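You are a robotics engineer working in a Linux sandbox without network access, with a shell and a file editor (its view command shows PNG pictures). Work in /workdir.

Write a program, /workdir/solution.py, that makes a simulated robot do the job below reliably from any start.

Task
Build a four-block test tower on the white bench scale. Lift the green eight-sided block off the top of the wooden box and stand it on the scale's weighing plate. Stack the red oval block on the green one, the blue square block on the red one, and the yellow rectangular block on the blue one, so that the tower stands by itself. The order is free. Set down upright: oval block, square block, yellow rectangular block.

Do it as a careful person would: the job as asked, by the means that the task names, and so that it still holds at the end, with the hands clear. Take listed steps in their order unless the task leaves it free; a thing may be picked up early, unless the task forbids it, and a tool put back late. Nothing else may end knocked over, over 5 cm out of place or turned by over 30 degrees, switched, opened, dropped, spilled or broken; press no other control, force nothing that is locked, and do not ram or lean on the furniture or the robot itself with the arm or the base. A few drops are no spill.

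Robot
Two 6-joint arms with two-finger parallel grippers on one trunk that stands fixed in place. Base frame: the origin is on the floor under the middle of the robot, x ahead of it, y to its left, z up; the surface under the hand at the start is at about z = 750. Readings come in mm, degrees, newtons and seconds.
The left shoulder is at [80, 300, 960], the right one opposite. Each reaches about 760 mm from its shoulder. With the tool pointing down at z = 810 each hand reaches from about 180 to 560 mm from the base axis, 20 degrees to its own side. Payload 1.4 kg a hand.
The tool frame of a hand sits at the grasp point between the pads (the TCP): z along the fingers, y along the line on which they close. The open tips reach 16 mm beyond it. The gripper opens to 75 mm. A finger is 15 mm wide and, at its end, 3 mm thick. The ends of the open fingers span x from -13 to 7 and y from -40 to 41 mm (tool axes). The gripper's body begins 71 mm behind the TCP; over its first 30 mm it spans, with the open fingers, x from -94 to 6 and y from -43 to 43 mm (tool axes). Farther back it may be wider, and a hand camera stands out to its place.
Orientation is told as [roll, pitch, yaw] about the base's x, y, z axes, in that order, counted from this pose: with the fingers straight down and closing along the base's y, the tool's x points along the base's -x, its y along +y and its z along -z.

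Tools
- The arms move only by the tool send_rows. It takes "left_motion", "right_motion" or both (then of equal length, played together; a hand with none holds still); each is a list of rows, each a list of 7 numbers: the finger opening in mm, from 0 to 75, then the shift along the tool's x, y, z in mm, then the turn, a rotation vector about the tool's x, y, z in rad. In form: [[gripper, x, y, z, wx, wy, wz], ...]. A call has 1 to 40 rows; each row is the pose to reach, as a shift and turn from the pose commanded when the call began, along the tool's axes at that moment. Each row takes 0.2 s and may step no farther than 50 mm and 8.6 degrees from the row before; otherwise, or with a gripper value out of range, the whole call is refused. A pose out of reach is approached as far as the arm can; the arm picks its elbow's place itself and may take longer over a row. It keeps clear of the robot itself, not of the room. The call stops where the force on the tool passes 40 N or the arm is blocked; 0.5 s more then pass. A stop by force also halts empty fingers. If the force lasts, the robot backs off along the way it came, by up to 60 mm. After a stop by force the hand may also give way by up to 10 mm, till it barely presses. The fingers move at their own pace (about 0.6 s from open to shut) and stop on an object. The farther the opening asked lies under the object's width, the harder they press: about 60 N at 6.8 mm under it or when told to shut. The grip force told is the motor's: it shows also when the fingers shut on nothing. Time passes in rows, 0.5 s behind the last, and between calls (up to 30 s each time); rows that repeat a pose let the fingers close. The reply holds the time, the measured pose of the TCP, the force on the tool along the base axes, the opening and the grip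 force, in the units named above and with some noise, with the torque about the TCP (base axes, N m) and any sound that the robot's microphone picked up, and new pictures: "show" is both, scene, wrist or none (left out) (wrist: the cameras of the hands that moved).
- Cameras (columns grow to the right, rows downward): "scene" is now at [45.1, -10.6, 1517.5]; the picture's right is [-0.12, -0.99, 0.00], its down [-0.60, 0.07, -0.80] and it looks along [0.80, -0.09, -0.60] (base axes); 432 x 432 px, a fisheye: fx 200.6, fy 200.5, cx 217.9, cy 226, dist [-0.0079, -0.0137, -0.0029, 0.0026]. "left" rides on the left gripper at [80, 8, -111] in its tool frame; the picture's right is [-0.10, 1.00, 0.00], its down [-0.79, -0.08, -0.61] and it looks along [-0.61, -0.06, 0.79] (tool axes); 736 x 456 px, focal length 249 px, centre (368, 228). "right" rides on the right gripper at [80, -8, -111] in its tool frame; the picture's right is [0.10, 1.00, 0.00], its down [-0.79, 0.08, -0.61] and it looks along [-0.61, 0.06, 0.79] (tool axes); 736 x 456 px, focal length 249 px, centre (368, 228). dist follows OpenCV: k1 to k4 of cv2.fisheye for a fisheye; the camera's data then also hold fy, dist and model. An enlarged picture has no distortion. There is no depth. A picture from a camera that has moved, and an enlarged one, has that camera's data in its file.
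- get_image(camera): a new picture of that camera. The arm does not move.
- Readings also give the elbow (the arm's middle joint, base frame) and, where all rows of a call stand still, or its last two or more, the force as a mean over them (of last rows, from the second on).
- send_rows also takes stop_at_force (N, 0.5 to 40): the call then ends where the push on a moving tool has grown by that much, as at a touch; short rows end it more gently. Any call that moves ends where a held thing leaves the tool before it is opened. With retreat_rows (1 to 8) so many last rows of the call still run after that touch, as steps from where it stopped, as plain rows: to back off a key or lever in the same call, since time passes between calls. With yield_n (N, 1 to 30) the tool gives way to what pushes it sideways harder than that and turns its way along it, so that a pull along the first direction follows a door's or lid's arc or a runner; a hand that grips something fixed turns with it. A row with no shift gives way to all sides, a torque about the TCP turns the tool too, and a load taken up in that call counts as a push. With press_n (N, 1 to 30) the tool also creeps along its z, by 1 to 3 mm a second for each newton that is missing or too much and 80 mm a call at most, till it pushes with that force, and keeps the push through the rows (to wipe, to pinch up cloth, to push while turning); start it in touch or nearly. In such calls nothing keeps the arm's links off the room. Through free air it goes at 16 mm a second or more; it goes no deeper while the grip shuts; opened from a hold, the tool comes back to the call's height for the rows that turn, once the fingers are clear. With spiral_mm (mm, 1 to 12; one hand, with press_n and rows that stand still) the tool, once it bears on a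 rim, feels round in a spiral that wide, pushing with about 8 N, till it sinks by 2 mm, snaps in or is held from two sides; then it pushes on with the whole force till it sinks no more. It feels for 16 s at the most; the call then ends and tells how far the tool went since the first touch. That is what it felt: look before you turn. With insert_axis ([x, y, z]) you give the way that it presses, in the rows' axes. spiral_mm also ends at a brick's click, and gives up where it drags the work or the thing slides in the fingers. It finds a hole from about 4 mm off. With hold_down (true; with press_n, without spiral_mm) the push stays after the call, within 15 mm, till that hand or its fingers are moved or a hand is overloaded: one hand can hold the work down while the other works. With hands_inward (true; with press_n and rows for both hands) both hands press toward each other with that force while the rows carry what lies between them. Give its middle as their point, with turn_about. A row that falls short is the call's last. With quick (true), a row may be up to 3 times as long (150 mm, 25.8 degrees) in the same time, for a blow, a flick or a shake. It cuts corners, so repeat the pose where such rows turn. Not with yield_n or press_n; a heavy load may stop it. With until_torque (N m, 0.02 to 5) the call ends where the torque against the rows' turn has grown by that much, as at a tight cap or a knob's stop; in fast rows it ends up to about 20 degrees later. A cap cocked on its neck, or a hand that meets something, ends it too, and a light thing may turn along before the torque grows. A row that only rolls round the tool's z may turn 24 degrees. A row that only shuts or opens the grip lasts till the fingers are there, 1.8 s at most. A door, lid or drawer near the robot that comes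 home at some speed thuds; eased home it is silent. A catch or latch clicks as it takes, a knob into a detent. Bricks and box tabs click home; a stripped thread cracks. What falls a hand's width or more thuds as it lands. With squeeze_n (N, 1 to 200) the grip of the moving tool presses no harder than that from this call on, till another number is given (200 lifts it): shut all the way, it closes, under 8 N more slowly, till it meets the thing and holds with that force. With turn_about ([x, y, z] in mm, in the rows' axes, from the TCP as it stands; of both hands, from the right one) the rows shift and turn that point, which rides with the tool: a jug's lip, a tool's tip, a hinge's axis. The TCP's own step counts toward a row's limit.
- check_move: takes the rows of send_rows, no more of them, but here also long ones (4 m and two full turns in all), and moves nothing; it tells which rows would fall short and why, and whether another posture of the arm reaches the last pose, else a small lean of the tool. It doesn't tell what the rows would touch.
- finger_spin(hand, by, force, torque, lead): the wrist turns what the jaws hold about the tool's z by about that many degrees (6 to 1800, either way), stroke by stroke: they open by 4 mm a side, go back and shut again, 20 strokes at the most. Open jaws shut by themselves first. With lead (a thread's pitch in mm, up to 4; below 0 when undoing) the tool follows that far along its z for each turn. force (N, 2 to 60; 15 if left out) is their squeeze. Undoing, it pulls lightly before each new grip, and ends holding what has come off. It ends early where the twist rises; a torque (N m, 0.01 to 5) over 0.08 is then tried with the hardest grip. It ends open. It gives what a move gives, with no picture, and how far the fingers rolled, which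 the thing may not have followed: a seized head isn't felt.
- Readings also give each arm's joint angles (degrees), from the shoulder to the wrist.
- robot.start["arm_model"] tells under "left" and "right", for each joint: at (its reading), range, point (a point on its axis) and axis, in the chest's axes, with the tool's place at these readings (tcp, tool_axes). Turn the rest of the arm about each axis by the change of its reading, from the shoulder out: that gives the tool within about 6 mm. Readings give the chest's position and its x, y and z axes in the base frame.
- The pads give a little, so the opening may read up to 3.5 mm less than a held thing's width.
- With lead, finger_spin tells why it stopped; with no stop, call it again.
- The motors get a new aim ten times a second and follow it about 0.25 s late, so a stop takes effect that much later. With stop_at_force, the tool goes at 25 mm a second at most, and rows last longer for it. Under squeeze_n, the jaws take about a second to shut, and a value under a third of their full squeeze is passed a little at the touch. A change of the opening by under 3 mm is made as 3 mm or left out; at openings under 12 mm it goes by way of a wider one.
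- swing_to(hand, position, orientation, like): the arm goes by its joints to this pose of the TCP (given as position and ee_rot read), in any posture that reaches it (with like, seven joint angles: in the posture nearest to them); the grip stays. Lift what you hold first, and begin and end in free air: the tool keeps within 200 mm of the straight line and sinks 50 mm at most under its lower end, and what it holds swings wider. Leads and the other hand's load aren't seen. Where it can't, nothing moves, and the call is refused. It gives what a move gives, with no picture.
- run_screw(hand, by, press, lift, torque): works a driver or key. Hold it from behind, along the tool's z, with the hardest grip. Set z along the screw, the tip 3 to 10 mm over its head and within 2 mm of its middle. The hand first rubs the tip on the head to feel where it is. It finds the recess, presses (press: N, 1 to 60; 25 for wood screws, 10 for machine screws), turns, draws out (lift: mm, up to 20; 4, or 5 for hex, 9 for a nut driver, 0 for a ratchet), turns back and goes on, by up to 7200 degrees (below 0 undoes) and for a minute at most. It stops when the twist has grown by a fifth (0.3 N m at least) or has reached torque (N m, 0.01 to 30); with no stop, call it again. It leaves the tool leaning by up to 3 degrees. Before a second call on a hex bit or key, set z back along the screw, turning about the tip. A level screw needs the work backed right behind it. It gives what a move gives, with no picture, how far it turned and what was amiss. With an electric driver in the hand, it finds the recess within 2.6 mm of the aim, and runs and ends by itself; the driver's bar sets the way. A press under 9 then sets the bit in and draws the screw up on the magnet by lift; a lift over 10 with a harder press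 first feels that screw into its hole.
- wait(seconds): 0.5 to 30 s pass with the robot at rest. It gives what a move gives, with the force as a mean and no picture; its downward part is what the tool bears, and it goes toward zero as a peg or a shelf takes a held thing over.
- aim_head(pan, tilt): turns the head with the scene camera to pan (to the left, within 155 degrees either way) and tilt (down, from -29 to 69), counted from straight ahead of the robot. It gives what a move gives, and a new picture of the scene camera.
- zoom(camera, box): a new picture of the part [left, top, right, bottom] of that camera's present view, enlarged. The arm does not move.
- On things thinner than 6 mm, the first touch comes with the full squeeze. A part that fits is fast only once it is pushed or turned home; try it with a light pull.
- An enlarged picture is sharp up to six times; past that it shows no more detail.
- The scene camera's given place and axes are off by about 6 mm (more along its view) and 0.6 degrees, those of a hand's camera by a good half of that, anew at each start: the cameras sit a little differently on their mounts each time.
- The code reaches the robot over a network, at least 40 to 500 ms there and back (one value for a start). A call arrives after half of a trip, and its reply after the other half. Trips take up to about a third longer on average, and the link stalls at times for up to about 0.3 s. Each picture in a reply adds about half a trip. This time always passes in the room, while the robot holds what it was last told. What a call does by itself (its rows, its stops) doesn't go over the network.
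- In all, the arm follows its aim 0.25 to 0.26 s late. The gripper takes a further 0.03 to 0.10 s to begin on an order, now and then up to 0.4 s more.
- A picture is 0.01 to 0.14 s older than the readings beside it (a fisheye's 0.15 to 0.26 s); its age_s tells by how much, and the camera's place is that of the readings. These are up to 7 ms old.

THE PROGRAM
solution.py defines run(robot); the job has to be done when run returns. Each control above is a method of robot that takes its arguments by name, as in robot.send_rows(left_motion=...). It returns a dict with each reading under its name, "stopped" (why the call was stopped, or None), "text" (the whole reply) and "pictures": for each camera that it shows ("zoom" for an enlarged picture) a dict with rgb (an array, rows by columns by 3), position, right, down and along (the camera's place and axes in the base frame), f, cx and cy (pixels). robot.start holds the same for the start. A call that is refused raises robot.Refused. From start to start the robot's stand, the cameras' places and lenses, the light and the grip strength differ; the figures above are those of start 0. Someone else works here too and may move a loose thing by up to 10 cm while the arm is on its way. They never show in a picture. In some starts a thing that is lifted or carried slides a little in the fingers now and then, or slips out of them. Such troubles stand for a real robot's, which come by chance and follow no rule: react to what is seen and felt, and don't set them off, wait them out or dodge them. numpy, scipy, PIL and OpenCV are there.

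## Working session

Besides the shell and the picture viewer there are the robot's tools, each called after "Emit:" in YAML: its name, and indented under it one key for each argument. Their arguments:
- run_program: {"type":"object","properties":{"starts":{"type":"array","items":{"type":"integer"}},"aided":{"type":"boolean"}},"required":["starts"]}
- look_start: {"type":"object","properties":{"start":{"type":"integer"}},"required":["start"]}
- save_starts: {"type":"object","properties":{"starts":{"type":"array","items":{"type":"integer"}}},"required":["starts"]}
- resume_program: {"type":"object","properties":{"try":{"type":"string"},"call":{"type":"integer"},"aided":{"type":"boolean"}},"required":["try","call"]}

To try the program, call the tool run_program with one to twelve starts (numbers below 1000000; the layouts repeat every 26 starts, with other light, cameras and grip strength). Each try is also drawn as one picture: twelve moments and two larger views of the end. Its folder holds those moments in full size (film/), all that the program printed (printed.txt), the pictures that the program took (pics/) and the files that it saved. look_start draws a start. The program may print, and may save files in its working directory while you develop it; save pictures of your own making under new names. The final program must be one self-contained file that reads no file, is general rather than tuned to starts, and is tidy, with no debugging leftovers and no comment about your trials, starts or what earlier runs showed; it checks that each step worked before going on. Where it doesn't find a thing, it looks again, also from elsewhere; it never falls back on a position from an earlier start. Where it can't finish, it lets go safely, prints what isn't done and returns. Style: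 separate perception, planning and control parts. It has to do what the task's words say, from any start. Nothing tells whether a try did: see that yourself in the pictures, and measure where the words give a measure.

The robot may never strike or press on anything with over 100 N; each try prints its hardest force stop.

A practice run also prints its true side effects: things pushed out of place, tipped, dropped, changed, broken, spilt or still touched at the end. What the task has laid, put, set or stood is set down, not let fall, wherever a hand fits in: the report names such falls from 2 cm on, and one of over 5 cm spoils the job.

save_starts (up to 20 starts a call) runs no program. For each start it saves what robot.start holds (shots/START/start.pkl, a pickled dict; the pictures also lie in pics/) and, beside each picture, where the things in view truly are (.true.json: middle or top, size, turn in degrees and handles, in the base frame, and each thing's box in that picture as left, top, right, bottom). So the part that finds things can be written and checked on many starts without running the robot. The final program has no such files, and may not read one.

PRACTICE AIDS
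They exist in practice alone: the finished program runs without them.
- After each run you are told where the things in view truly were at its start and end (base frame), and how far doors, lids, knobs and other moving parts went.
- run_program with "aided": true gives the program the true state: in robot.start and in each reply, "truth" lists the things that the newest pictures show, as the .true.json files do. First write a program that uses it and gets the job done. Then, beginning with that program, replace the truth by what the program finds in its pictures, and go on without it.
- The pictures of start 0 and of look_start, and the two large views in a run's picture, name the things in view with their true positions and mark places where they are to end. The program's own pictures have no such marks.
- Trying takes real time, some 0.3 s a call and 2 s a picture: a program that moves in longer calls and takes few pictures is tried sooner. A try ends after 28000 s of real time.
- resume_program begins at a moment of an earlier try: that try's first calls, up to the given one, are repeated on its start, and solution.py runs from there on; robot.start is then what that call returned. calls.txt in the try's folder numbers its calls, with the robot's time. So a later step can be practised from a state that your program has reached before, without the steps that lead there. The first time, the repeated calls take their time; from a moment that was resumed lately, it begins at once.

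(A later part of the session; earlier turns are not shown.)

```bash
cd /workdir && wc -l src/*.py && cat src/a_geometry.py
```

```text
  378 src/a_geometry.py
  448 src/b_perception.py
  212 src/c_planning.py
  137 src/d_control.py
  227 src/e_task.py
   93 src/z_dev.py
 1495 total
"""Builds a four-block tower (green, red, blue, yellow) on the bench scale.

Parts: geometry, perception, planning, control, and the task that joins them.
Lengths are in mm, angles in radians unless a name says degrees.
"""
import itertools
from dataclasses import dataclass, field

import cv2
import numpy as np
from scipy.spatial import ConvexHull
from scipy.spatial.transform import Rotation

# ======================================================================
# Geometry
# ======================================================================

DEG = np.pi / 180
AHEAD, LEFT, UP = np.eye(3)
FINGERS_DOWN = np.diag([-1.0, 1.0, -1.0])
UPSIDE_DOWN = np.diag([1.0, -1.0, -1.0])
TABLE_Z = 750.0
PLATE_Z = TABLE_Z + 18.0
BLOCK_HEIGHT = 40.0


class Mishap(Exception):
    """A step did not work out; the scene has to be looked at afresh."""


def turn(vector):
    """The rotation matrices of rotation vectors."""
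    vector = np.array(vector, float)
    return Rotation.from_rotvec(vector.reshape(-1, 3)).as_matrix().reshape(vector.shape + (3,))


def turn_about(axis, angle):
    return turn(np.multiply.outer(angle, axis))


def turn_vector(matrix):
    return Rotation.from_matrix(matrix).as_rotvec()


def unit(vector):
    return vector / np.maximum(np.linalg.norm(vector, axis=-1, keepdims=True), 1e-9)


def turn_between(a, b):
    """The shortest rotation that takes direction a to direction b."""
    axis = np.cross(a, b)
    if np.linalg.norm(axis) < 1e-6:
        axis = 1e-6 * unit(np.cross(a, [0.8, 0.36, 0.48]))
    return turn_about(unit(axis), np.arctan2(np.linalg.norm(axis), a @ b))


def level_distance(a, b):
    return np.linalg.norm((a - b)[..., :2], axis=-1)


def leaning(heading, lean):
    """Tool axes with a level closing line and the fingers leaning toward a heading."""
    return turn_about(UP, heading) @ turn_about(-LEFT, lean) @ FINGERS_DOWN


def circle(count):
    return np.arange(count) * 2 * np.pi / count


@dataclass(frozen=True, eq=False)
class Pose:
    """A place and axes, or an array of them."""
    p: np.ndarray = field(default_factory=lambda: np.zeros(3))
    R: np.ndarray = field(default_factory=lambda: np.eye(3))

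    def __matmul__(self, other):
        return Pose(self.p + (self.R @ other.p[..., None])[..., 0], self.R @ other.R)

    def __getitem__(self, index):
        return Pose(self.p[index], self.R[index])

    def inverse(self):
        return Pose(-self.R.T @ self.p, self.R.T)

    def place(self, points):
        return points @ np.swapaxes(self.R, -1, -2) + (self.p if self.p.ndim == 1 else self.p[..., None, :])

    def local(self, points):
        return (points - self.p) @ self.R

    def shifted(self, offset):
        return Pose(self.p + offset, self.R)

    def nudged(self, step):
        """Shifted by step[:3] and turned about its own origin by step[3:]."""
        return Pose(self.p + step[:3], turn(step[3:]) @ self.R)

    def beyond(self, other):
        """The step that nudges the other pose into this one."""
        return np.r_[self.p - other.p, turn_vector(self.R @ other.R.T)]

    def miss(self, other):
        """The distance to another pose, with a degree counted as a millimetre."""
        return np.linalg.norm(self.beyond(other) / [1, 1, 1, DEG, DEG, DEG])

    def backed(self, distance):
        """Drawn back along its own z."""
        return self.shifted(-distance * self.R[..., 2])


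def stacked(poses):
    return Pose(np.array([pose.p for pose in poses]), np.array([pose.R for pose in poses]))


class Solid:
    """A convex solid, bounded by planes."""

    def __init__(self, corners):
        self.corners = np.asarray(corners, float)
        self.half = np.abs(self.corners).max(axis=0)
        planes = np.unique(ConvexHull(self.corners).equations.round(5), axis=0)
        self.normals, self.offsets = planes[:, :3], -planes[:, 3]

    def hides(self, eye, points, margin):
        """Which points the solid, grown by the margin, covers as seen from the eye."""
        slope = (points - eye) @ self.normals.T
        room = self.offsets + margin - self.normals @ eye
        reach = room / np.where(np.abs(slope) < 1e-9, 1e-9, slope)
        enter = np.where(slope <= -1e-9, reach, 0.0).max(axis=1)
        leave = np.where(slope <= -1e-9, 1.0, reach).min(axis=1)
        return enter < np.minimum(leave, 1.0)


class Prism(Solid):
    """A prism along z with rounded edges, and sample points along those edges."""

    def __init__(self, outline, height, rounding, spacing):
        super().__init__([[x, y, z] for x, y in outline for z in (-height / 2, height / 2)])
        self.rounding = rounding
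        along = unit(np.roll(outline, -1, axis=0) - outline)
        out = np.c_[along[:, 1], -along[:, 0], np.zeros(len(outline))]
        before = np.roll(out, 1, axis=0)
        mitre = (out + before) / (1 + (out * before).sum(axis=1, keepdims=True))
        core = np.c_[outline, np.zeros(len(outline))] - rounding * mitre
        rise = UP * (height / 2 - rounding)
        edges = []
        for k, corner in enumerate(core):
            following = core[(k + 1) % len(core)]
            edges += [(corner + rise, following + rise, out[k], UP),
                      (corner - rise, following - rise, out[k], -UP),
                      (corner - rise, corner + rise, out[k], before[k])]
        samples = []
        for start, end, face_a, face_b in edges:
            count = max(1, round(np.linalg.norm(end - start) / spacing))
            samples += [(start + (end - start) * (k + 0.5) / count, unit(end - start), face_a, face_b)
                        for k in range(count)]
        self.edge_points, self.edge_ways, self.face_a, self.face_b = map(np.array, zip(*samples))
        self.sharp = (self.face_a * self.face_b).sum(axis=1) < 0.8

    def seen_edges(self, eye):
        """Points, directions, outward normals and an on-outline flag of the edges facing the eye."""
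        sight = unit(eye - self.edge_points)
        a, b = (self.face_a * sight).sum(axis=1), (self.face_b * sight).sum(axis=1)
        outline = (a > 0) != (b > 0)
        keep = outline | (self.sharp & (np.minimum(a, b) > 0.15))
        sight, ways, outline = sight[keep], self.edge_ways[keep], outline[keep]
        middle = unit(self.face_a[keep] + self.face_b[keep])
        side = unit(np.cross(ways, sight))
        side *= np.where((side * middle).sum(axis=1, keepdims=True) < 0, -1, 1)
        points = self.edge_points[keep] + self.rounding * np.where(outline[:, None], side, middle)
        return points, ways, side, outline

    def extent(self, direction):
        """How far the prism reaches from its middle in a direction of its own frame."""
        return (direction @ self.corners.T).max(axis=-1)


def rectangle(length, width):
    return np.array([[1, -1], [1, 1], [-1, 1], [-1, -1]]) * [length / 2, width / 2]


def ellipse(length, width, corners):
    angles = circle(corners) + np.pi / corners
    return np.c_[length * np.cos(angles), width * np.sin(angles)] / (2 * np.cos(np.pi / corners))


def rounded_rectangle(length, width, radius):
    return np.array([centre + radius * np.array([np.cos(angle), np.sin(angle)])
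                     for k, centre in enumerate(rectangle(length - 2 * radius, width - 2 * radius))
                     for angle in (k - 1 + np.linspace(0, 1, 5)) * np.pi / 2])


@dataclass(frozen=True, eq=False)
class Kind:
    """A sort of thing.

    folds: how many times it looks the same in a full turn about its axis.
    flats: the bearings, in its own frame, of the sides that it can lie on and is best held by.
    """
    name: str
    shape: Prism
    colour: str
    folds: int
    flats: tuple = ()

    @property
    def bulk(self):
        """How much more coarsely than a block it is looked at."""
        return 1.0 if self.flats else 3.5

    def attitudes(self):
        """Its different ways to rest: upright first, then on each sort of side."""
        sides = self.flats[:len(self.flats) // self.folds]
        return [np.eye(3)] + [turn_between(turn_about(UP, angle) @ AHEAD, -UP) for angle in sides]

    def resting_faces(self):
        return np.array([-UP, UP] + [turn_about(UP, angle) @ AHEAD for angle in self.flats])

    def settled(self, R):
        """The orientation in which it would come to rest from this one."""
        faces = self.resting_faces() @ R.T
        return turn_between(faces[faces[:, 2].argmin()], -UP) @ R

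    def resting(self, place, floor, R):
        return Pose(np.array([place[0], place[1], floor + self.shape.extent(-R[2])]), R)

    def width(self, direction):
        return 2 * self.shape.extent(direction)

    def foot_z(self, pose):
        return pose.p[2] - self.shape.extent(-pose.R[2])

    def top_z(self, pose):
        return pose.p[2] + self.shape.extent(pose.R[2])

    def covers(self, pose, point, margin=0.0):
        """Whether a point lies over the upright thing, seen from above."""
        return (np.abs(pose.local(point)[..., :2]) < self.shape.half[:2] + margin).all(axis=-1)


def _block(name, outline, rounding, colour, folds, flats):
    return Kind(name, Prism(outline, BLOCK_HEIGHT, rounding, 2.5), colour, folds, tuple(flats))


GREEN = _block("green eight-sided block", ellipse(32.7, 32.7, 8), 1.6, "green", 8, circle(8))
RED = _block("red oval block", ellipse(45, 31, 48), 1.45, "red", 2, circle(2) + np.pi / 2)
BLUE = _block("blue square block", rectangle(28, 28), 1.6, "blue", 4, circle(4))
YELLOW = _block("yellow rectangular block", rectangle(38, 24), 1.7, "yellow", 2, circle(4))
SCALE = Kind("bench scale", Prism(rounded_rectangle(220, 170, 18), 5, 1.5, 6.0), "white", 2)
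BOX = Kind("wooden box", Prism(rectangle(140, 142), 143, 0.5, 8.0), "wood", 4)
BLOCKS = (GREEN, RED, BLUE, YELLOW)
PLATE_MIDDLE = np.array([18.0, 0.0, 0.0])


def is_upright(pose):
    return abs(pose.R[2, 2]) > np.cos(8 * DEG)


@dataclass
class Scene:
    """What is known of the bench. The scale's x axis points away from the robot."""
    scale: Pose = None
    box: Pose = None
    blocks: dict = field(default_factory=dict)
    bare_spots: np.ndarray = None
    front_edge: float = 0.0

    def things(self, without=None):
        known = [(SCALE, self.scale), (BOX, self.box), *self.blocks.items()]
        return [(kind, pose) for kind, pose in known if pose is not None and kind is not without]

    def block_on(self, kind):
        """The block that rests on this one, if any."""
        pose = self.blocks[kind]
        return next((other for other, above in self.blocks.items()
                     if abs(other.foot_z(above) - kind.top_z(pose)) < 3
                     and level_distance(above.p, pose.p) < 25), None)

    def tower(self):
        """The blocks that stand as they should, from the plate up."""
        built = []
        for kind in BLOCKS:
            pose, seat = self.blocks.get(kind), self.seat(len(built))
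            if pose is None or not is_upright(pose) or abs(kind.foot_z(pose) - seat[2]) > 3:
                break
            allowed = (6.0 if built else 35.0) + (5.0 if self.block_on(kind) else 0.0)
            if level_distance(pose.p, seat) > allowed:
                break
            built.append(kind)
        return built

    def seat(self, level):
        """The point on which the block of this level is to stand."""
        below = self.blocks[BLOCKS[level - 1]].p if level else self.scale.place(PLATE_MIDDLE)
        return np.array([below[0], below[1], PLATE_Z + level * BLOCK_HEIGHT])


# ----------------------------------------------------------------------
# The hand and the arm
# ----------------------------------------------------------------------

FULL_OPENING = 75.0
FINGERTIPS = np.array([[7.0, 0.0, 16.0], [-10.0, 0.0, 16.0]])


def opening_for(width):
    return np.minimum(FULL_OPENING, width + 30)


def finger_section(z):
    """A finger's span along the tool's x, and its thickness, at this z."""
    back = FINGERTIPS[0, 2] - z
    return FINGERTIPS[0, 0], FINGERTIPS[1, 0] - 0.9 * back, 3.0 + 0.26 * back


def finger_solids(opening):
    return [Solid([[x, side * (opening / 2 + y), z] for z in (16.0, -65.0)
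                   for near, far, thickness in [finger_section(z)] for x in (near, far) for y in (0, thickness)])
            for side in (-1, 1)]


class Chain:
    """Kinematics of one arm: a turning base, three parallel joints and a two-joint wrist."""

    def __init__(self, start, side):
        model = start["arm_model"][side]
        chest = Pose(np.array(start["chest position"], float), np.array(start["chest axes"], float).T)
        used = [k for k, axis in enumerate(model["axis"]) if np.any(axis)]
        self.home, self.limits = np.radians(model["at"])[used], np.radians(model["range"])[used]
        points = chest.place(np.array(model["point"], float)[used])
        self.axes = unit(np.array(model["axis"], float)[used] @ chest.R.T)
        tool_axes = Rotation.from_matrix(np.array(model["tool_axes"], float).T).as_matrix()
        self.tool = chest @ Pose(np.array(model["tcp"], float), tool_axes)
        wrist = points[5] + self.axes[5] * ((points[4] - points[5]) @ self.axes[5])
        self.base, self.sense = points[0], np.sign(self.axes[0, 2])
        self.ahead = unit(np.cross(self.axes[1], UP))
        plane = (np.vstack([points[1:4], wrist]) - self.base) @ np.array([self.ahead, UP]).T
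        links = np.diff(plane, axis=0)
        self.shoulder, self.lengths = plane[0], np.linalg.norm(links, axis=1)
        self.slopes = np.arctan2(links[:, 0], links[:, 1]) % (2 * np.pi)
        self.wrist = self.tool.local(wrist)
        self.limits[2, 0] = self.home[2] - (self.slopes[1] - self.slopes[0])

    def forward(self, joints):
        """The tool's pose, and the places of the elbow and the two wrist joints."""
        moved = joints - self.home
        swing = turn_about(UP, self.sense * moved[..., 0])
        pitch = np.cumsum(moved[..., 1:4], axis=-1)
        out = self.shoulder[0] + np.cumsum(self.lengths * np.sin(self.slopes + pitch), axis=-1)
        high = self.shoulder[1] + np.cumsum(self.lengths * np.cos(self.slopes + pitch), axis=-1)
        points = self.base + out[..., None] * (swing @ self.ahead)[..., None, :] + high[..., None] * UP
        R = (swing @ turn_about(self.axes[1], pitch[..., 2]) @ turn_about(self.axes[4], moved[..., 4])
             @ turn_about(self.axes[5], moved[..., 5]) @ self.tool.R)
        return Pose(points[..., 2, :] - R @ self.wrist, R), points

    def inverse(self, pose):
        """The joint angles for a pose. Out of reach, the elbow comes out straight."""
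        wrist = pose.p + pose.R @ self.wrist - self.base
        swing = np.arctan2(wrist @ np.cross(UP, self.ahead), wrist @ self.ahead)
        basis = np.array([self.axes[1], self.axes[4], np.cross(self.axes[1], self.axes[4])]).T
        hand = np.sign(self.axes[5] @ basis[:, 2])
        skew = np.arcsin(hand * self.axes[5] @ basis[:, 0])
        rest = (basis.T @ turn_about(UP, -swing) @ pose.R @ self.tool.R.T
                @ turn_about(self.axes[4], skew) @ basis)
        pitch = np.arctan2(-rest[..., 1, 2], rest[..., 2, 2])
        sway = np.arcsin(np.clip(rest[..., 0, 2], -1, 1)) - skew
        roll = hand * np.arctan2(-rest[..., 0, 1], rest[..., 0, 0])
        upper, fore, last = self.lengths
        out = np.hypot(wrist[..., 0], wrist[..., 1]) - self.shoulder[0] - last * np.sin(self.slopes[2] + pitch)
        high = wrist[..., 2] - self.shoulder[1] - last * np.cos(self.slopes[2] + pitch)
        bend = np.arccos(np.clip((out ** 2 + high ** 2 - upper ** 2 - fore ** 2) / (2 * upper * fore), -1, 1))
        slope = np.arctan2(out, high) - np.arctan2(fore * np.sin(bend), upper + fore * np.cos(bend))
        first, second = slope - self.slopes[0], slope + bend - self.slopes[1]
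        return self.home + np.stack([self.sense * swing, first, second - first, pitch - second, sway, roll], -1)

    def slack(self, joints):
        """How far each joint is from the end of its range."""
        return np.minimum(joints - self.limits[:, 0], self.limits[:, 1] - joints)
```

```bash
cd /workdir && cat src/b_perception.py
```

```text
# ======================================================================
# Perception
# ======================================================================

CONVINCING = 0.55
MAP_BORDER = 90
FINGERTIP_MARKS = np.array([[5.1, -39.2, 15.6], [5.1, 39.8, 15.6]])


def colour_score(rgb, colour):
    """How well each pixel has the colour, from 0 to 1. Wood may have any colour."""
    r, g, b = np.moveaxis(rgb, -1, 0)
    top = rgb.max(axis=-1) + 20.0
    if colour == "red":
        score = ((r - g) - 1.2 * np.abs(g - b)) / top / 0.45
    elif colour == "green":
        score = np.minimum((g - r) / 0.35, (g - b) / 0.12) / top
    elif colour == "blue":
        score = np.minimum((b - r) / 0.35, (b - g) / 0.2) / top
    elif colour == "yellow":
        lit = np.minimum((2 * g - r - b) / 0.45, (r - 0.85 * g) / 0.1) / top
        shaded = np.minimum(((r - b) / top - 0.7) / 0.2, (g - 0.42 * r) / top / 0.1)
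        score = np.maximum(lit, shaded)
    elif colour == "white":
        score = np.minimum(1.3 - 3.5 * (top - 20 - rgb.min(axis=-1)) / top, (top - 90) / 50)
    else:
        score = np.ones_like(r)
    return np.clip(score, 0, 1).astype(np.float32)


def sample(image, pixels):
    """The image read between its pixels; pixels has the shape (m, n, 2)."""
    return cv2.remap(image, pixels.astype(np.float32), None, cv2.INTER_LINEAR,
                     borderMode=cv2.BORDER_REPLICATE)


def camera_of(picture):
    axes = np.array([picture["right"], picture["down"], picture["along"]], float).T
    return Pose(np.array(picture["position"], float), Rotation.from_matrix(axes).as_matrix())


class View:
    """A picture with the pose of its camera."""

    def __init__(self, picture, camera):
        self.rgb = cv2.GaussianBlur(np.asarray(picture["rgb"], np.float32), (0, 0), 0.9)
        self.camera = camera
        self.focal = np.array([picture["f"], picture.get("fy", picture["f"])], float)
        self.centre = np.array([picture["cx"], picture["cy"]], float) - 0.5
        self.fisheye = picture["dist"] if picture.get("model") == "fisheye" else None
        self.size = np.array(self.rgb.shape[1::-1])
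        self._scores, self._maps = {}, {}

    def score(self, colour):
        if colour not in self._scores:
            self._scores[colour] = colour_score(self.rgb, colour)
        return self._scores[colour]

    def coarse_maps(self, colour, grain):
        """Shrunken maps of the edge strength in eight directions, and last of the colour."""
        def shrink(image):
            return cv2.resize(image, None, fx=1 / grain, fy=1 / grain, interpolation=cv2.INTER_AREA)
        if (colour, grain) not in self._maps:
            rgb = shrink(self.rgb)
            level = 8 * (rgb.max(axis=-1, keepdims=True) + 40)
            dx, dy = (cv2.Sobel(rgb, cv2.CV_32F, *order) / level for order in ((1, 0), (0, 1)))
            whole = np.sqrt((dx ** 2 + dy ** 2).sum(axis=-1))
            parts = [np.linalg.norm(dx * np.cos(angle) + dy * np.sin(angle), axis=-1)
                     for angle in np.float32(circle(8) / 2)]
            maps = [cv2.GaussianBlur((part / (whole + 1e-4)) ** 4 * whole / (whole + 0.04), (0, 0), 0.8)
                    for part in parts] + [shrink(self.score(colour))]
            self._maps[colour, grain] = np.array([np.pad(layer, MAP_BORDER) for layer in maps])
        return self._maps[colour, grain]

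    def project(self, points):
        local = self.camera.local(points)
        flat = local[..., :2] / np.maximum(local[..., 2:], 1.0)
        if self.fisheye is not None:
            radius = np.maximum(np.linalg.norm(flat, axis=-1, keepdims=True), 1e-9)
            angle = np.arctan(radius)
            bend = 1 + sum(k * angle ** (2 * n + 2) for n, k in enumerate(self.fisheye))
            flat = flat * angle * bend / radius
        return flat * self.focal + self.centre

    def at_depth(self, pixel, depth):
        return self.camera.place(np.r_[(pixel - self.centre) / self.focal, 1.0] * depth)

    def at_height(self, point, z):
        """The point moved along its line of sight to a height."""
        sight = unit(point - self.camera.p)
        return self.camera.p + sight * (z - self.camera.p[2]) / min(sight[2], -0.05)

    def holds(self, pixels, border=4):
        return ((pixels > border) & (pixels < self.size - 1 - border)).all(axis=-1)

    def pixels_per_mm(self, points):
        return self.focal[0] / np.maximum(self.camera.local(points)[..., 2], 1.0)


class Eye:
    """One of the robot's cameras where it is now; blinds are the solids that hang in its view."""

    def __init__(self, robot, name, any_picture, camera, blinds=()):
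        self.robot, self.name, self.blinds = robot, name, list(blinds)
        self.frame = View(any_picture, camera)

    def wide(self):
        return View(self.robot.get_image(camera=self.name)["pictures"][self.name], self.frame.camera)

    def close_up(self, point, radius):
        """An enlarged picture that shows at least this radius around the point."""
        size = self.frame.size
        half = np.clip(radius * self.frame.pixels_per_mm(point) / size[1], 1 / 12, 0.45) * size
        middle = np.clip(self.frame.project(point), half, size - half)
        box = [int(round(edge)) for edge in np.r_[middle - half, middle + half]]
        return View(self.robot.zoom(camera=self.name, box=box)["pictures"]["zoom"], self.frame.camera)


def calibrated_mount(picture, hand):
    """A hand camera's pose in the tool's frame, corrected by where it sees the open fingertips."""
    view = View(picture, hand.inverse() @ camera_of(picture))
    rows, gaps = [], []
    for mark in FINGERTIP_MARKS:
        pixel = view.project(mark)
        left, top = pixel.astype(int) - 22
        patch = view.rgb[top:top + 44, left:left + 44].max(axis=-1)
        dark = patch < np.percentile(patch, [5, 80]) @ [0.6, 0.4]
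        count, labels, stats, _ = cv2.connectedComponentsWithStats(dark.astype(np.uint8))
        if count < 2:
            return view.camera
        ys, xs = np.nonzero(labels == 1 + stats[1:, cv2.CC_STAT_AREA].argmax())
        gaps.append([left + xs[ys < ys.min() + 2].mean(), top + ys.min()] - pixel)
        rows.append((pixel - view.project(mark + np.eye(3))).T)
    rows, gaps = np.concatenate(rows), np.concatenate(gaps)
    shift = np.linalg.solve(rows.T @ rows + 0.2 * np.eye(3), rows.T @ gaps)
    plausible = np.abs(rows @ shift - gaps).max() < 3 and np.linalg.norm(shift) < 9
    return view.camera.shifted(shift) if plausible else view.camera


# ----------------------------------------------------------------------
# Fitting a thing's edges to a picture
# ----------------------------------------------------------------------

@dataclass
class Edges:
    """The unhidden edge samples of a thing in a view, and their share of all that face it."""
    points: np.ndarray
    pixels: np.ndarray
    normals: np.ndarray
    outline: np.ndarray
    share: float


@dataclass
class Sighting:
    """A thing's pose, and how well the picture's edges and colour bear it out, from 0 to 1."""
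    pose: Pose
    quality: float
    tint: float = 0.0

    def convinces(self):
        return self.quality > CONVINCING and self.tint > 0.15


def firmness(shifts, turns_degrees, axes=np.eye(3)):
    """The stiffness that holds a fit near its guess, from the doubts along and about some axes."""
    both = np.kron(np.eye(2), axes)
    return both @ np.diag(np.r_[shifts, np.radians(turns_degrees)] ** -2.0) @ both.T


def trace_edges(view, kind, pose, screens):
    """Screens are the (solid, pose) pairs that may hide a part of the thing."""
    eye = view.camera.p
    points, ways, sides, outline = kind.shape.seen_edges(pose.local(eye))
    points = pose.place(points)
    pixels = view.project(points)
    normals = unit(view.project(points + 0.1 * ways @ pose.R.T) - pixels)[:, ::-1] * [1, -1]
    outward = view.project(points + 0.1 * sides @ pose.R.T) - pixels
    normals *= np.where((normals * outward).sum(axis=1, keepdims=True) < 0, -1, 1)
    keep = view.holds(pixels) & (view.camera.local(points)[:, 2] > 15)
    lifted = points + 3.0 * unit(eye - points)
    for solid, where in screens:
        keep &= ~solid.hides(where.local(eye), where.local(lifted), 0.8)
    return Edges(points[keep], pixels[keep], normals[keep], outline[keep], float(keep.mean()))


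def find_edges(view, edges, colour, reach):
    """For each sample: how far along its normal (pixels) an edge lies, and how clear that is."""
    offsets = np.arange(-np.ceil(reach) - 2, np.ceil(reach) + 2.5)
    across = edges.normals[:, None, :]
    spots = [edges.pixels[:, None, :] + offsets[:, None] * across + slide * across[..., ::-1] * [1, -1]
             for slide in (-2.0, 0.0, 2.0)]
    rgb, own = (np.mean([sample(image, spot) for spot in spots], axis=0)
                for image in (view.rgb, view.score(colour)))
    contrast = np.linalg.norm(rgb[:, 2:] - rgb[:, :-2], axis=-1) / (rgb[:, 1:-1].max(axis=-1) + 40)
    strength = np.maximum(contrast + 0.25 * (own[:, :-2] - own[:, 2:]) * edges.outline[:, None], 0)
    inner, offsets = strength[:, 1:-1], offsets[2:-2]
    peaks = (inner >= strength[:, :-2]) & (inner > strength[:, 2:])
    merit = np.sqrt(inner) * peaks * np.exp(-0.5 * (offsets / reach) ** 2)
    rows, best = np.arange(len(merit)), merit.argmax(axis=1)
    left, top, right = (strength[rows, best + k] for k in range(3))
    fraction = np.clip(0.5 * (right - left) / np.maximum(2 * top - left - right, 1e-6), -0.5, 0.5)
    return offsets[best] + fraction, np.clip(top / 0.08 - 0.2, 0, 1) * (merit.max(axis=1) > 0)


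def fit(view, kind, pose, guess, stiffness, screens):
    """Moves a thing from the pose onto the picture's edges, held lightly to the guess."""
    for reach in kind.bulk * np.array([3.0, 2.5, 2.0, 1.2, 0.8, 0.6]):
        edges = trace_edges(view, kind, pose, screens)
        if edges.outline.sum() < 8:
            return Sighting(pose, 0.0)
        zoom = view.pixels_per_mm(edges.points)
        pixels = np.clip(reach * np.median(zoom), 2.0, 25.0)
        gaps, clarity = find_edges(view, edges, kind.colour, pixels)
        flat = (edges.pixels - view.centre) / view.focal
        pull = np.c_[edges.normals, -(edges.normals * flat).sum(axis=1)] * zoom[:, None] @ view.camera.R.T
        slopes = np.c_[pull, np.cross(edges.points - pose.p, pull)]
        weights = clarity * np.where(edges.outline, 1.0, 0.4) / ((0.7 * zoom) ** 2 + 1.2 ** 2)
        step = np.zeros(6)
        for _ in range(5):
            weighted = slopes.T * (weights / (1 + ((gaps - slopes @ step) / (0.35 * pixels)) ** 2))
            step = np.linalg.solve(weighted @ slopes + stiffness,
                                   weighted @ gaps - stiffness @ pose.beyond(guess))
        pose = pose.nudged(step)
    found = clarity / (1 + (gaps / np.maximum(1.2, 0.6 * kind.bulk * zoom)) ** 4)
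    support = np.average(found, weights=np.where(edges.outline, 1.0, 2.0))
    inside = edges.pixels - 3 * kind.bulk * zoom[:, None] * edges.normals
    tint = sample(view.score(kind.colour), inside[None, edges.outline]).mean()
    return Sighting(pose, float(support * min(1, edges.share / 0.25)), float(tint))


def match_outline(view, kind, pose, reach, sizes, screens):
    """Slides a thing's picture over the view, within reach (mm) and at several sizes.

    Gives the best score and the pose that goes with it.
    """
    edges = trace_edges(view, kind, pose, screens)
    if edges.outline.sum() < 8:
        return Sighting(pose, -1.0)
    zoom, middle = view.pixels_per_mm(pose.p), view.project(pose.p)
    grain = max(1.0, round(1.6 * zoom * kind.bulk) / 2)
    span = int(np.clip(reach * zoom / grain, 1, 70))
    maps = view.coarse_maps(kind.colour, grain)
    thin = slice(None, None, max(1, len(edges.points) // 90))
    pixels, normals, outline = edges.pixels[thin], edges.normals[thin], edges.outline[thin]
    ways = np.round(np.arctan2(normals[:, 1], normals[:, 0]) / np.pi * 8).astype(int) % 8

    def mean_patch(layers, spots):
        corners = np.clip(np.round(spots).astype(int) + MAP_BORDER - span, 0,
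                          np.array(maps.shape[:0:-1]) - 2 * span - 1)
        return sum(maps[layer, y:y + 2 * span + 1, x:x + 2 * span + 1]
                   for layer, (x, y) in zip(layers, corners)) / max(1, len(spots))

    matches = []
    for size in sizes:
        spots = (middle + (pixels - middle) * size + 0.5) / grain - 0.5
        rim, out, tints = spots[outline], 3 * normals[outline], np.full(outline.sum(), -1)
        total = mean_patch(ways, spots) + 0.7 * (mean_patch(tints, rim - out) - mean_patch(tints, rim + out))
        shift = np.array(np.unravel_index(total.argmax(), total.shape)[::-1]) - span
        place = view.at_depth(middle + shift * grain, view.focal[0] / zoom / size)
        matches.append(Sighting(Pose(place, pose.R), float(total.max())))
    return best_of(matches)


def best_of(sightings):
    return max(sightings, key=lambda sighting: sighting.quality, default=Sighting(None, 0.0))


def search(view, kind, guesses, reach, stiffness, screens=(), sizes=(1.0,)):
    """The best sighting of a thing within reach of any of the guessed poses."""
    matches = [(match_outline(view, kind, guess, reach, sizes, screens), guess) for guess in guesses]
    matches.sort(key=lambda pair: -pair[0].quality)
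    return best_of(fit(view, kind, match.pose, guess, stiffness, screens) for match, guess in matches[:3])


# ----------------------------------------------------------------------
# Surveying the bench
# ----------------------------------------------------------------------

SURVEY_FIRMNESS = firmness([60, 60, 8], [2, 2, 20])


def all_yaws(kind, attitude):
    period = 2 * np.pi / (kind.folds if attitude[2, 2] > 0.5 else 2)
    return turn_about(UP, np.arange(0, period - DEG, 15 * DEG)) @ attitude


def put_to_rest(view, kind, pose, floor):
    """The seen pose, moved along the line of sight until it rests on the floor."""
    R = kind.settled(pose.R)
    return Pose(view.at_height(pose.p, floor + kind.shape.extent(-R[2])), R)


def screens_over(things, floor):
    return [(kind.shape, pose) for kind, pose in things if kind.top_z(pose) > floor + 5]


def find_furnishing(view, kind, last_seen, screens):
    """The pose of the scale or the box: near where it was last seen, or anywhere on the bench."""
    floor = PLATE_Z - 2 * kind.shape.half[2] if kind is SCALE else TABLE_Z
    seen = search(view, kind, [last_seen] if last_seen else [], 20, SURVEY_FIRMNESS, screens)
    if seen.quality < 1.2 * CONVINCING:
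        guesses = [kind.resting((x, y), floor, R) for x in range(400, 900, 100) for y in range(-600, 700, 100)
                   for R in all_yaws(kind, np.eye(3))]
        guesses = [guess for guess in guesses if view.holds(view.project(guess.p), 50)]
        seen = best_of([seen, search(view, kind, guesses, 55, SURVEY_FIRMNESS, screens)])
    if not seen.convinces():
        return None
    pose = put_to_rest(view, kind, seen.pose, floor)
    return pose if pose.R[0, 0] > 0 else Pose(pose.p, turn_about(UP, np.pi) @ pose.R)


def colour_peaks(view, kind):
    """Points whose lines of sight meet a block-sized patch of the block's colour, clearest first."""
    middle = view.at_height(view.at_depth(view.size / 2, 100), TABLE_Z)
    size = 30 * view.pixels_per_mm(middle)
    score = view.score(kind.colour)
    merit = cv2.GaussianBlur(score, (0, 0), 0.3 * size) - cv2.GaussianBlur(score, (0, 0), 1.2 * size)
    peaks = (merit >= cv2.dilate(merit, np.ones((int(2 * size) | 1,) * 2))) & (merit > 0.06)
    pixels = np.argwhere(peaks)[np.argsort(-merit[peaks])[:4], ::-1]
    return [view.at_depth(pixel, 100) for pixel in pixels]


def find_tower(eye, overview, scene):
    """The poses of the blocks that stand on the scale one on another in their order."""
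    for height in range(len(BLOCKS), 0, -1):
        for peak in colour_peaks(overview, BLOCKS[height - 1])[:2]:
            place = overview.at_height(peak, PLATE_Z + (height - 0.5) * BLOCK_HEIGHT)
            if height == 1 or not SCALE.covers(scene.scale, place):
                continue
            view, found = eye.close_up(place - UP * height * BLOCK_HEIGHT / 2, 130), {}
            for level, kind in reversed(list(enumerate(BLOCKS[:height]))):
                floor = PLATE_Z + level * BLOCK_HEIGHT
                guesses = [kind.resting(place, floor, R) for R in all_yaws(kind, np.eye(3))]
                seen = search(view, kind, guesses, 15, SURVEY_FIRMNESS,
                              eye.blinds + screens_over(found.items(), floor))
                if not seen.convinces():
                    break
                found[kind] = put_to_rest(view, kind, seen.pose, floor)
                place = found[kind].p
            else:
                return found
    return {}


def find_block(eye, overview, kind, scene, last_seen):
    """The pose of a block that stands or lies on the table or on any known thing.

    Where two ways to rest look alike, it is taken to rest as it was last seen, else upright.
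    """
    things = scene.things(without=kind)
    for peak in colour_peaks(overview, kind):
        floors = [other.top_z(pose) for other, pose in things
                  if other.covers(pose, overview.at_height(peak, other.top_z(pose) + 17))]
        on_table = overview.at_height(peak, TABLE_Z + 17)
        if not any(other.covers(pose, on_table) for other, pose in things):
            floors.append(TABLE_Z)
        view, sightings = eye.close_up(on_table, 90), []
        for floor in floors:
            for attitude in kind.attitudes():
                place = view.at_height(peak, floor + kind.shape.extent(-attitude[2]))
                guesses = [Pose(place, R) for R in all_yaws(kind, attitude)]
                seen = search(view, kind, guesses, 20, SURVEY_FIRMNESS,
                              eye.blinds + screens_over(things, floor))
                if seen.convinces():
                    pose = put_to_rest(view, kind, seen.pose, floor)
                    unmoved = last_seen is not None and np.linalg.norm(pose.p - last_seen.p) < 25
                    usual = is_upright(pose) == (is_upright(last_seen) if unmoved else True)
                    sightings.append(Sighting(pose, seen.quality + 0.1 * usual))
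        if sightings:
            return right_way_up(best_of(sightings).pose, last_seen)
    return None


def right_way_up(pose, last_seen):
    """A lying block's top is the same end as before, or else the end toward the robot."""
    top = 2 * UP - 0.1 * AHEAD + (last_seen.R[:, 2] if last_seen else 0)
    return pose if pose.R[:, 2] @ top > 0 else Pose(pose.p, pose.R @ UPSIDE_DOWN)


def map_bare_table(view, scene):
    """Rows of x, y and the bare room around that spot, handiest first; and the table's front edge."""
    cell = 5
    x, y = np.meshgrid(np.arange(200, 700, cell), np.arange(-400, 400, cell), indexing="ij")
    points = np.dstack([x, y, np.full(x.shape, TABLE_Z)])
    pixels = view.project(points)
    rgb = sample(view.rgb, pixels)
    light = rgb[..., 0] > 0.45 * np.median(rgb[..., 0])
    front_edge = np.median(x[light.argmax(axis=0), 0])
    roughness = np.linalg.norm(np.gradient(rgb, axis=(0, 1)), axis=(0, 3)) / (rgb.max(axis=-1) + 40)
    bare = view.holds(pixels) & light & (roughness < 0.13)
    for kind, pose in scene.things():
        hidden = kind.shape.hides(pose.local(view.camera.p), pose.local(points.reshape(-1, 3)), 3.0)
        bare &= ~hidden.reshape(bare.shape)
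    room = cell * cv2.distanceTransform(np.pad(bare, 1).astype(np.uint8), cv2.DIST_L2, 5)[1:-1, 1:-1]
    spots = np.dstack([x, y, room])[::4, ::5].reshape(-1, 3)
    spots = spots[spots[:, 2] >= 45]
    return spots[np.argsort(np.hypot(spots[:, 0], 0.7 * spots[:, 1]) - 2 * np.minimum(spots[:, 2], 70))], front_edge


def survey(eye, overview, scene, last, held):
    """Adds to the scene what is still missing from it and can be seen by this eye."""
    screens = eye.blinds + screens_over(last.blocks.items(), PLATE_Z)
    scene.box = scene.box or find_furnishing(overview, BOX, last.box, screens) or last.box
    scene.scale = scene.scale or find_furnishing(overview, SCALE, last.scale, screens) or last.scale
    if scene.box is None or scene.scale is None:
        return
    if len(scene.tower()) < 2:
        scene.blocks.update(find_tower(eye, overview, scene))
    for kind in BLOCKS:
        if kind is not held and kind not in scene.blocks:
            pose = find_block(eye, overview, kind, scene, last.blocks.get(kind))
            if pose is not None:
                scene.blocks[kind] = pose
    if scene.bare_spots is None:
        scene.bare_spots, scene.front_edge = map_bare_table(overview, scene)


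# ----------------------------------------------------------------------
# Close looks from a hand
# ----------------------------------------------------------------------

def sight_resting(view, kind, expected, screens, first):
    """Where a hand's camera sees a resting thing. The first look allows for more error."""
    if first:
        turns = [0.0] if kind is SCALE else np.array([0, -15, 15, -30, 30]) * DEG
        guesses = [Pose(expected.p, turn_about(UP, angle) @ expected.R) for angle in turns]
        seen = search(view, kind, guesses, 35, firmness([30, 30, 25], [3, 3, 15]), screens,
                      sizes=np.linspace(0.85, 1.15, 7))
    else:
        seen = search(view, kind, [expected], 9, firmness([3, 3, 3], [1, 1, 3]), screens,
                      sizes=(0.97, 1.0, 1.03))
    if seen.quality < CONVINCING:
        raise Mishap(f"the {kind.name} is not where it was expected")
    return seen


def sight_held(view, kind, hand, expected, screens):
    """The pose of a held block in the tool's frame, or None; it may have slid or swivelled."""
    for swivels, reach, doubt in (([0], 6, 3), ([0, -15, 15, -30, 30, -45, 45], 20, 12)):
        guesses = [hand @ Pose(expected.p, turn_about(LEFT, angle * DEG) @ expected.R) for angle in swivels]
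        seen = search(view, kind, guesses, reach, firmness([doubt, 2, doubt], [1, doubt, 1.5], hand.R),
                      screens, sizes=1 + np.linspace(-1, 1, 5) * reach / 150)
        if seen.quality > 1.2 * CONVINCING:
            break
    return hand.inverse() @ seen.pose if seen.quality > CONVINCING else None
```

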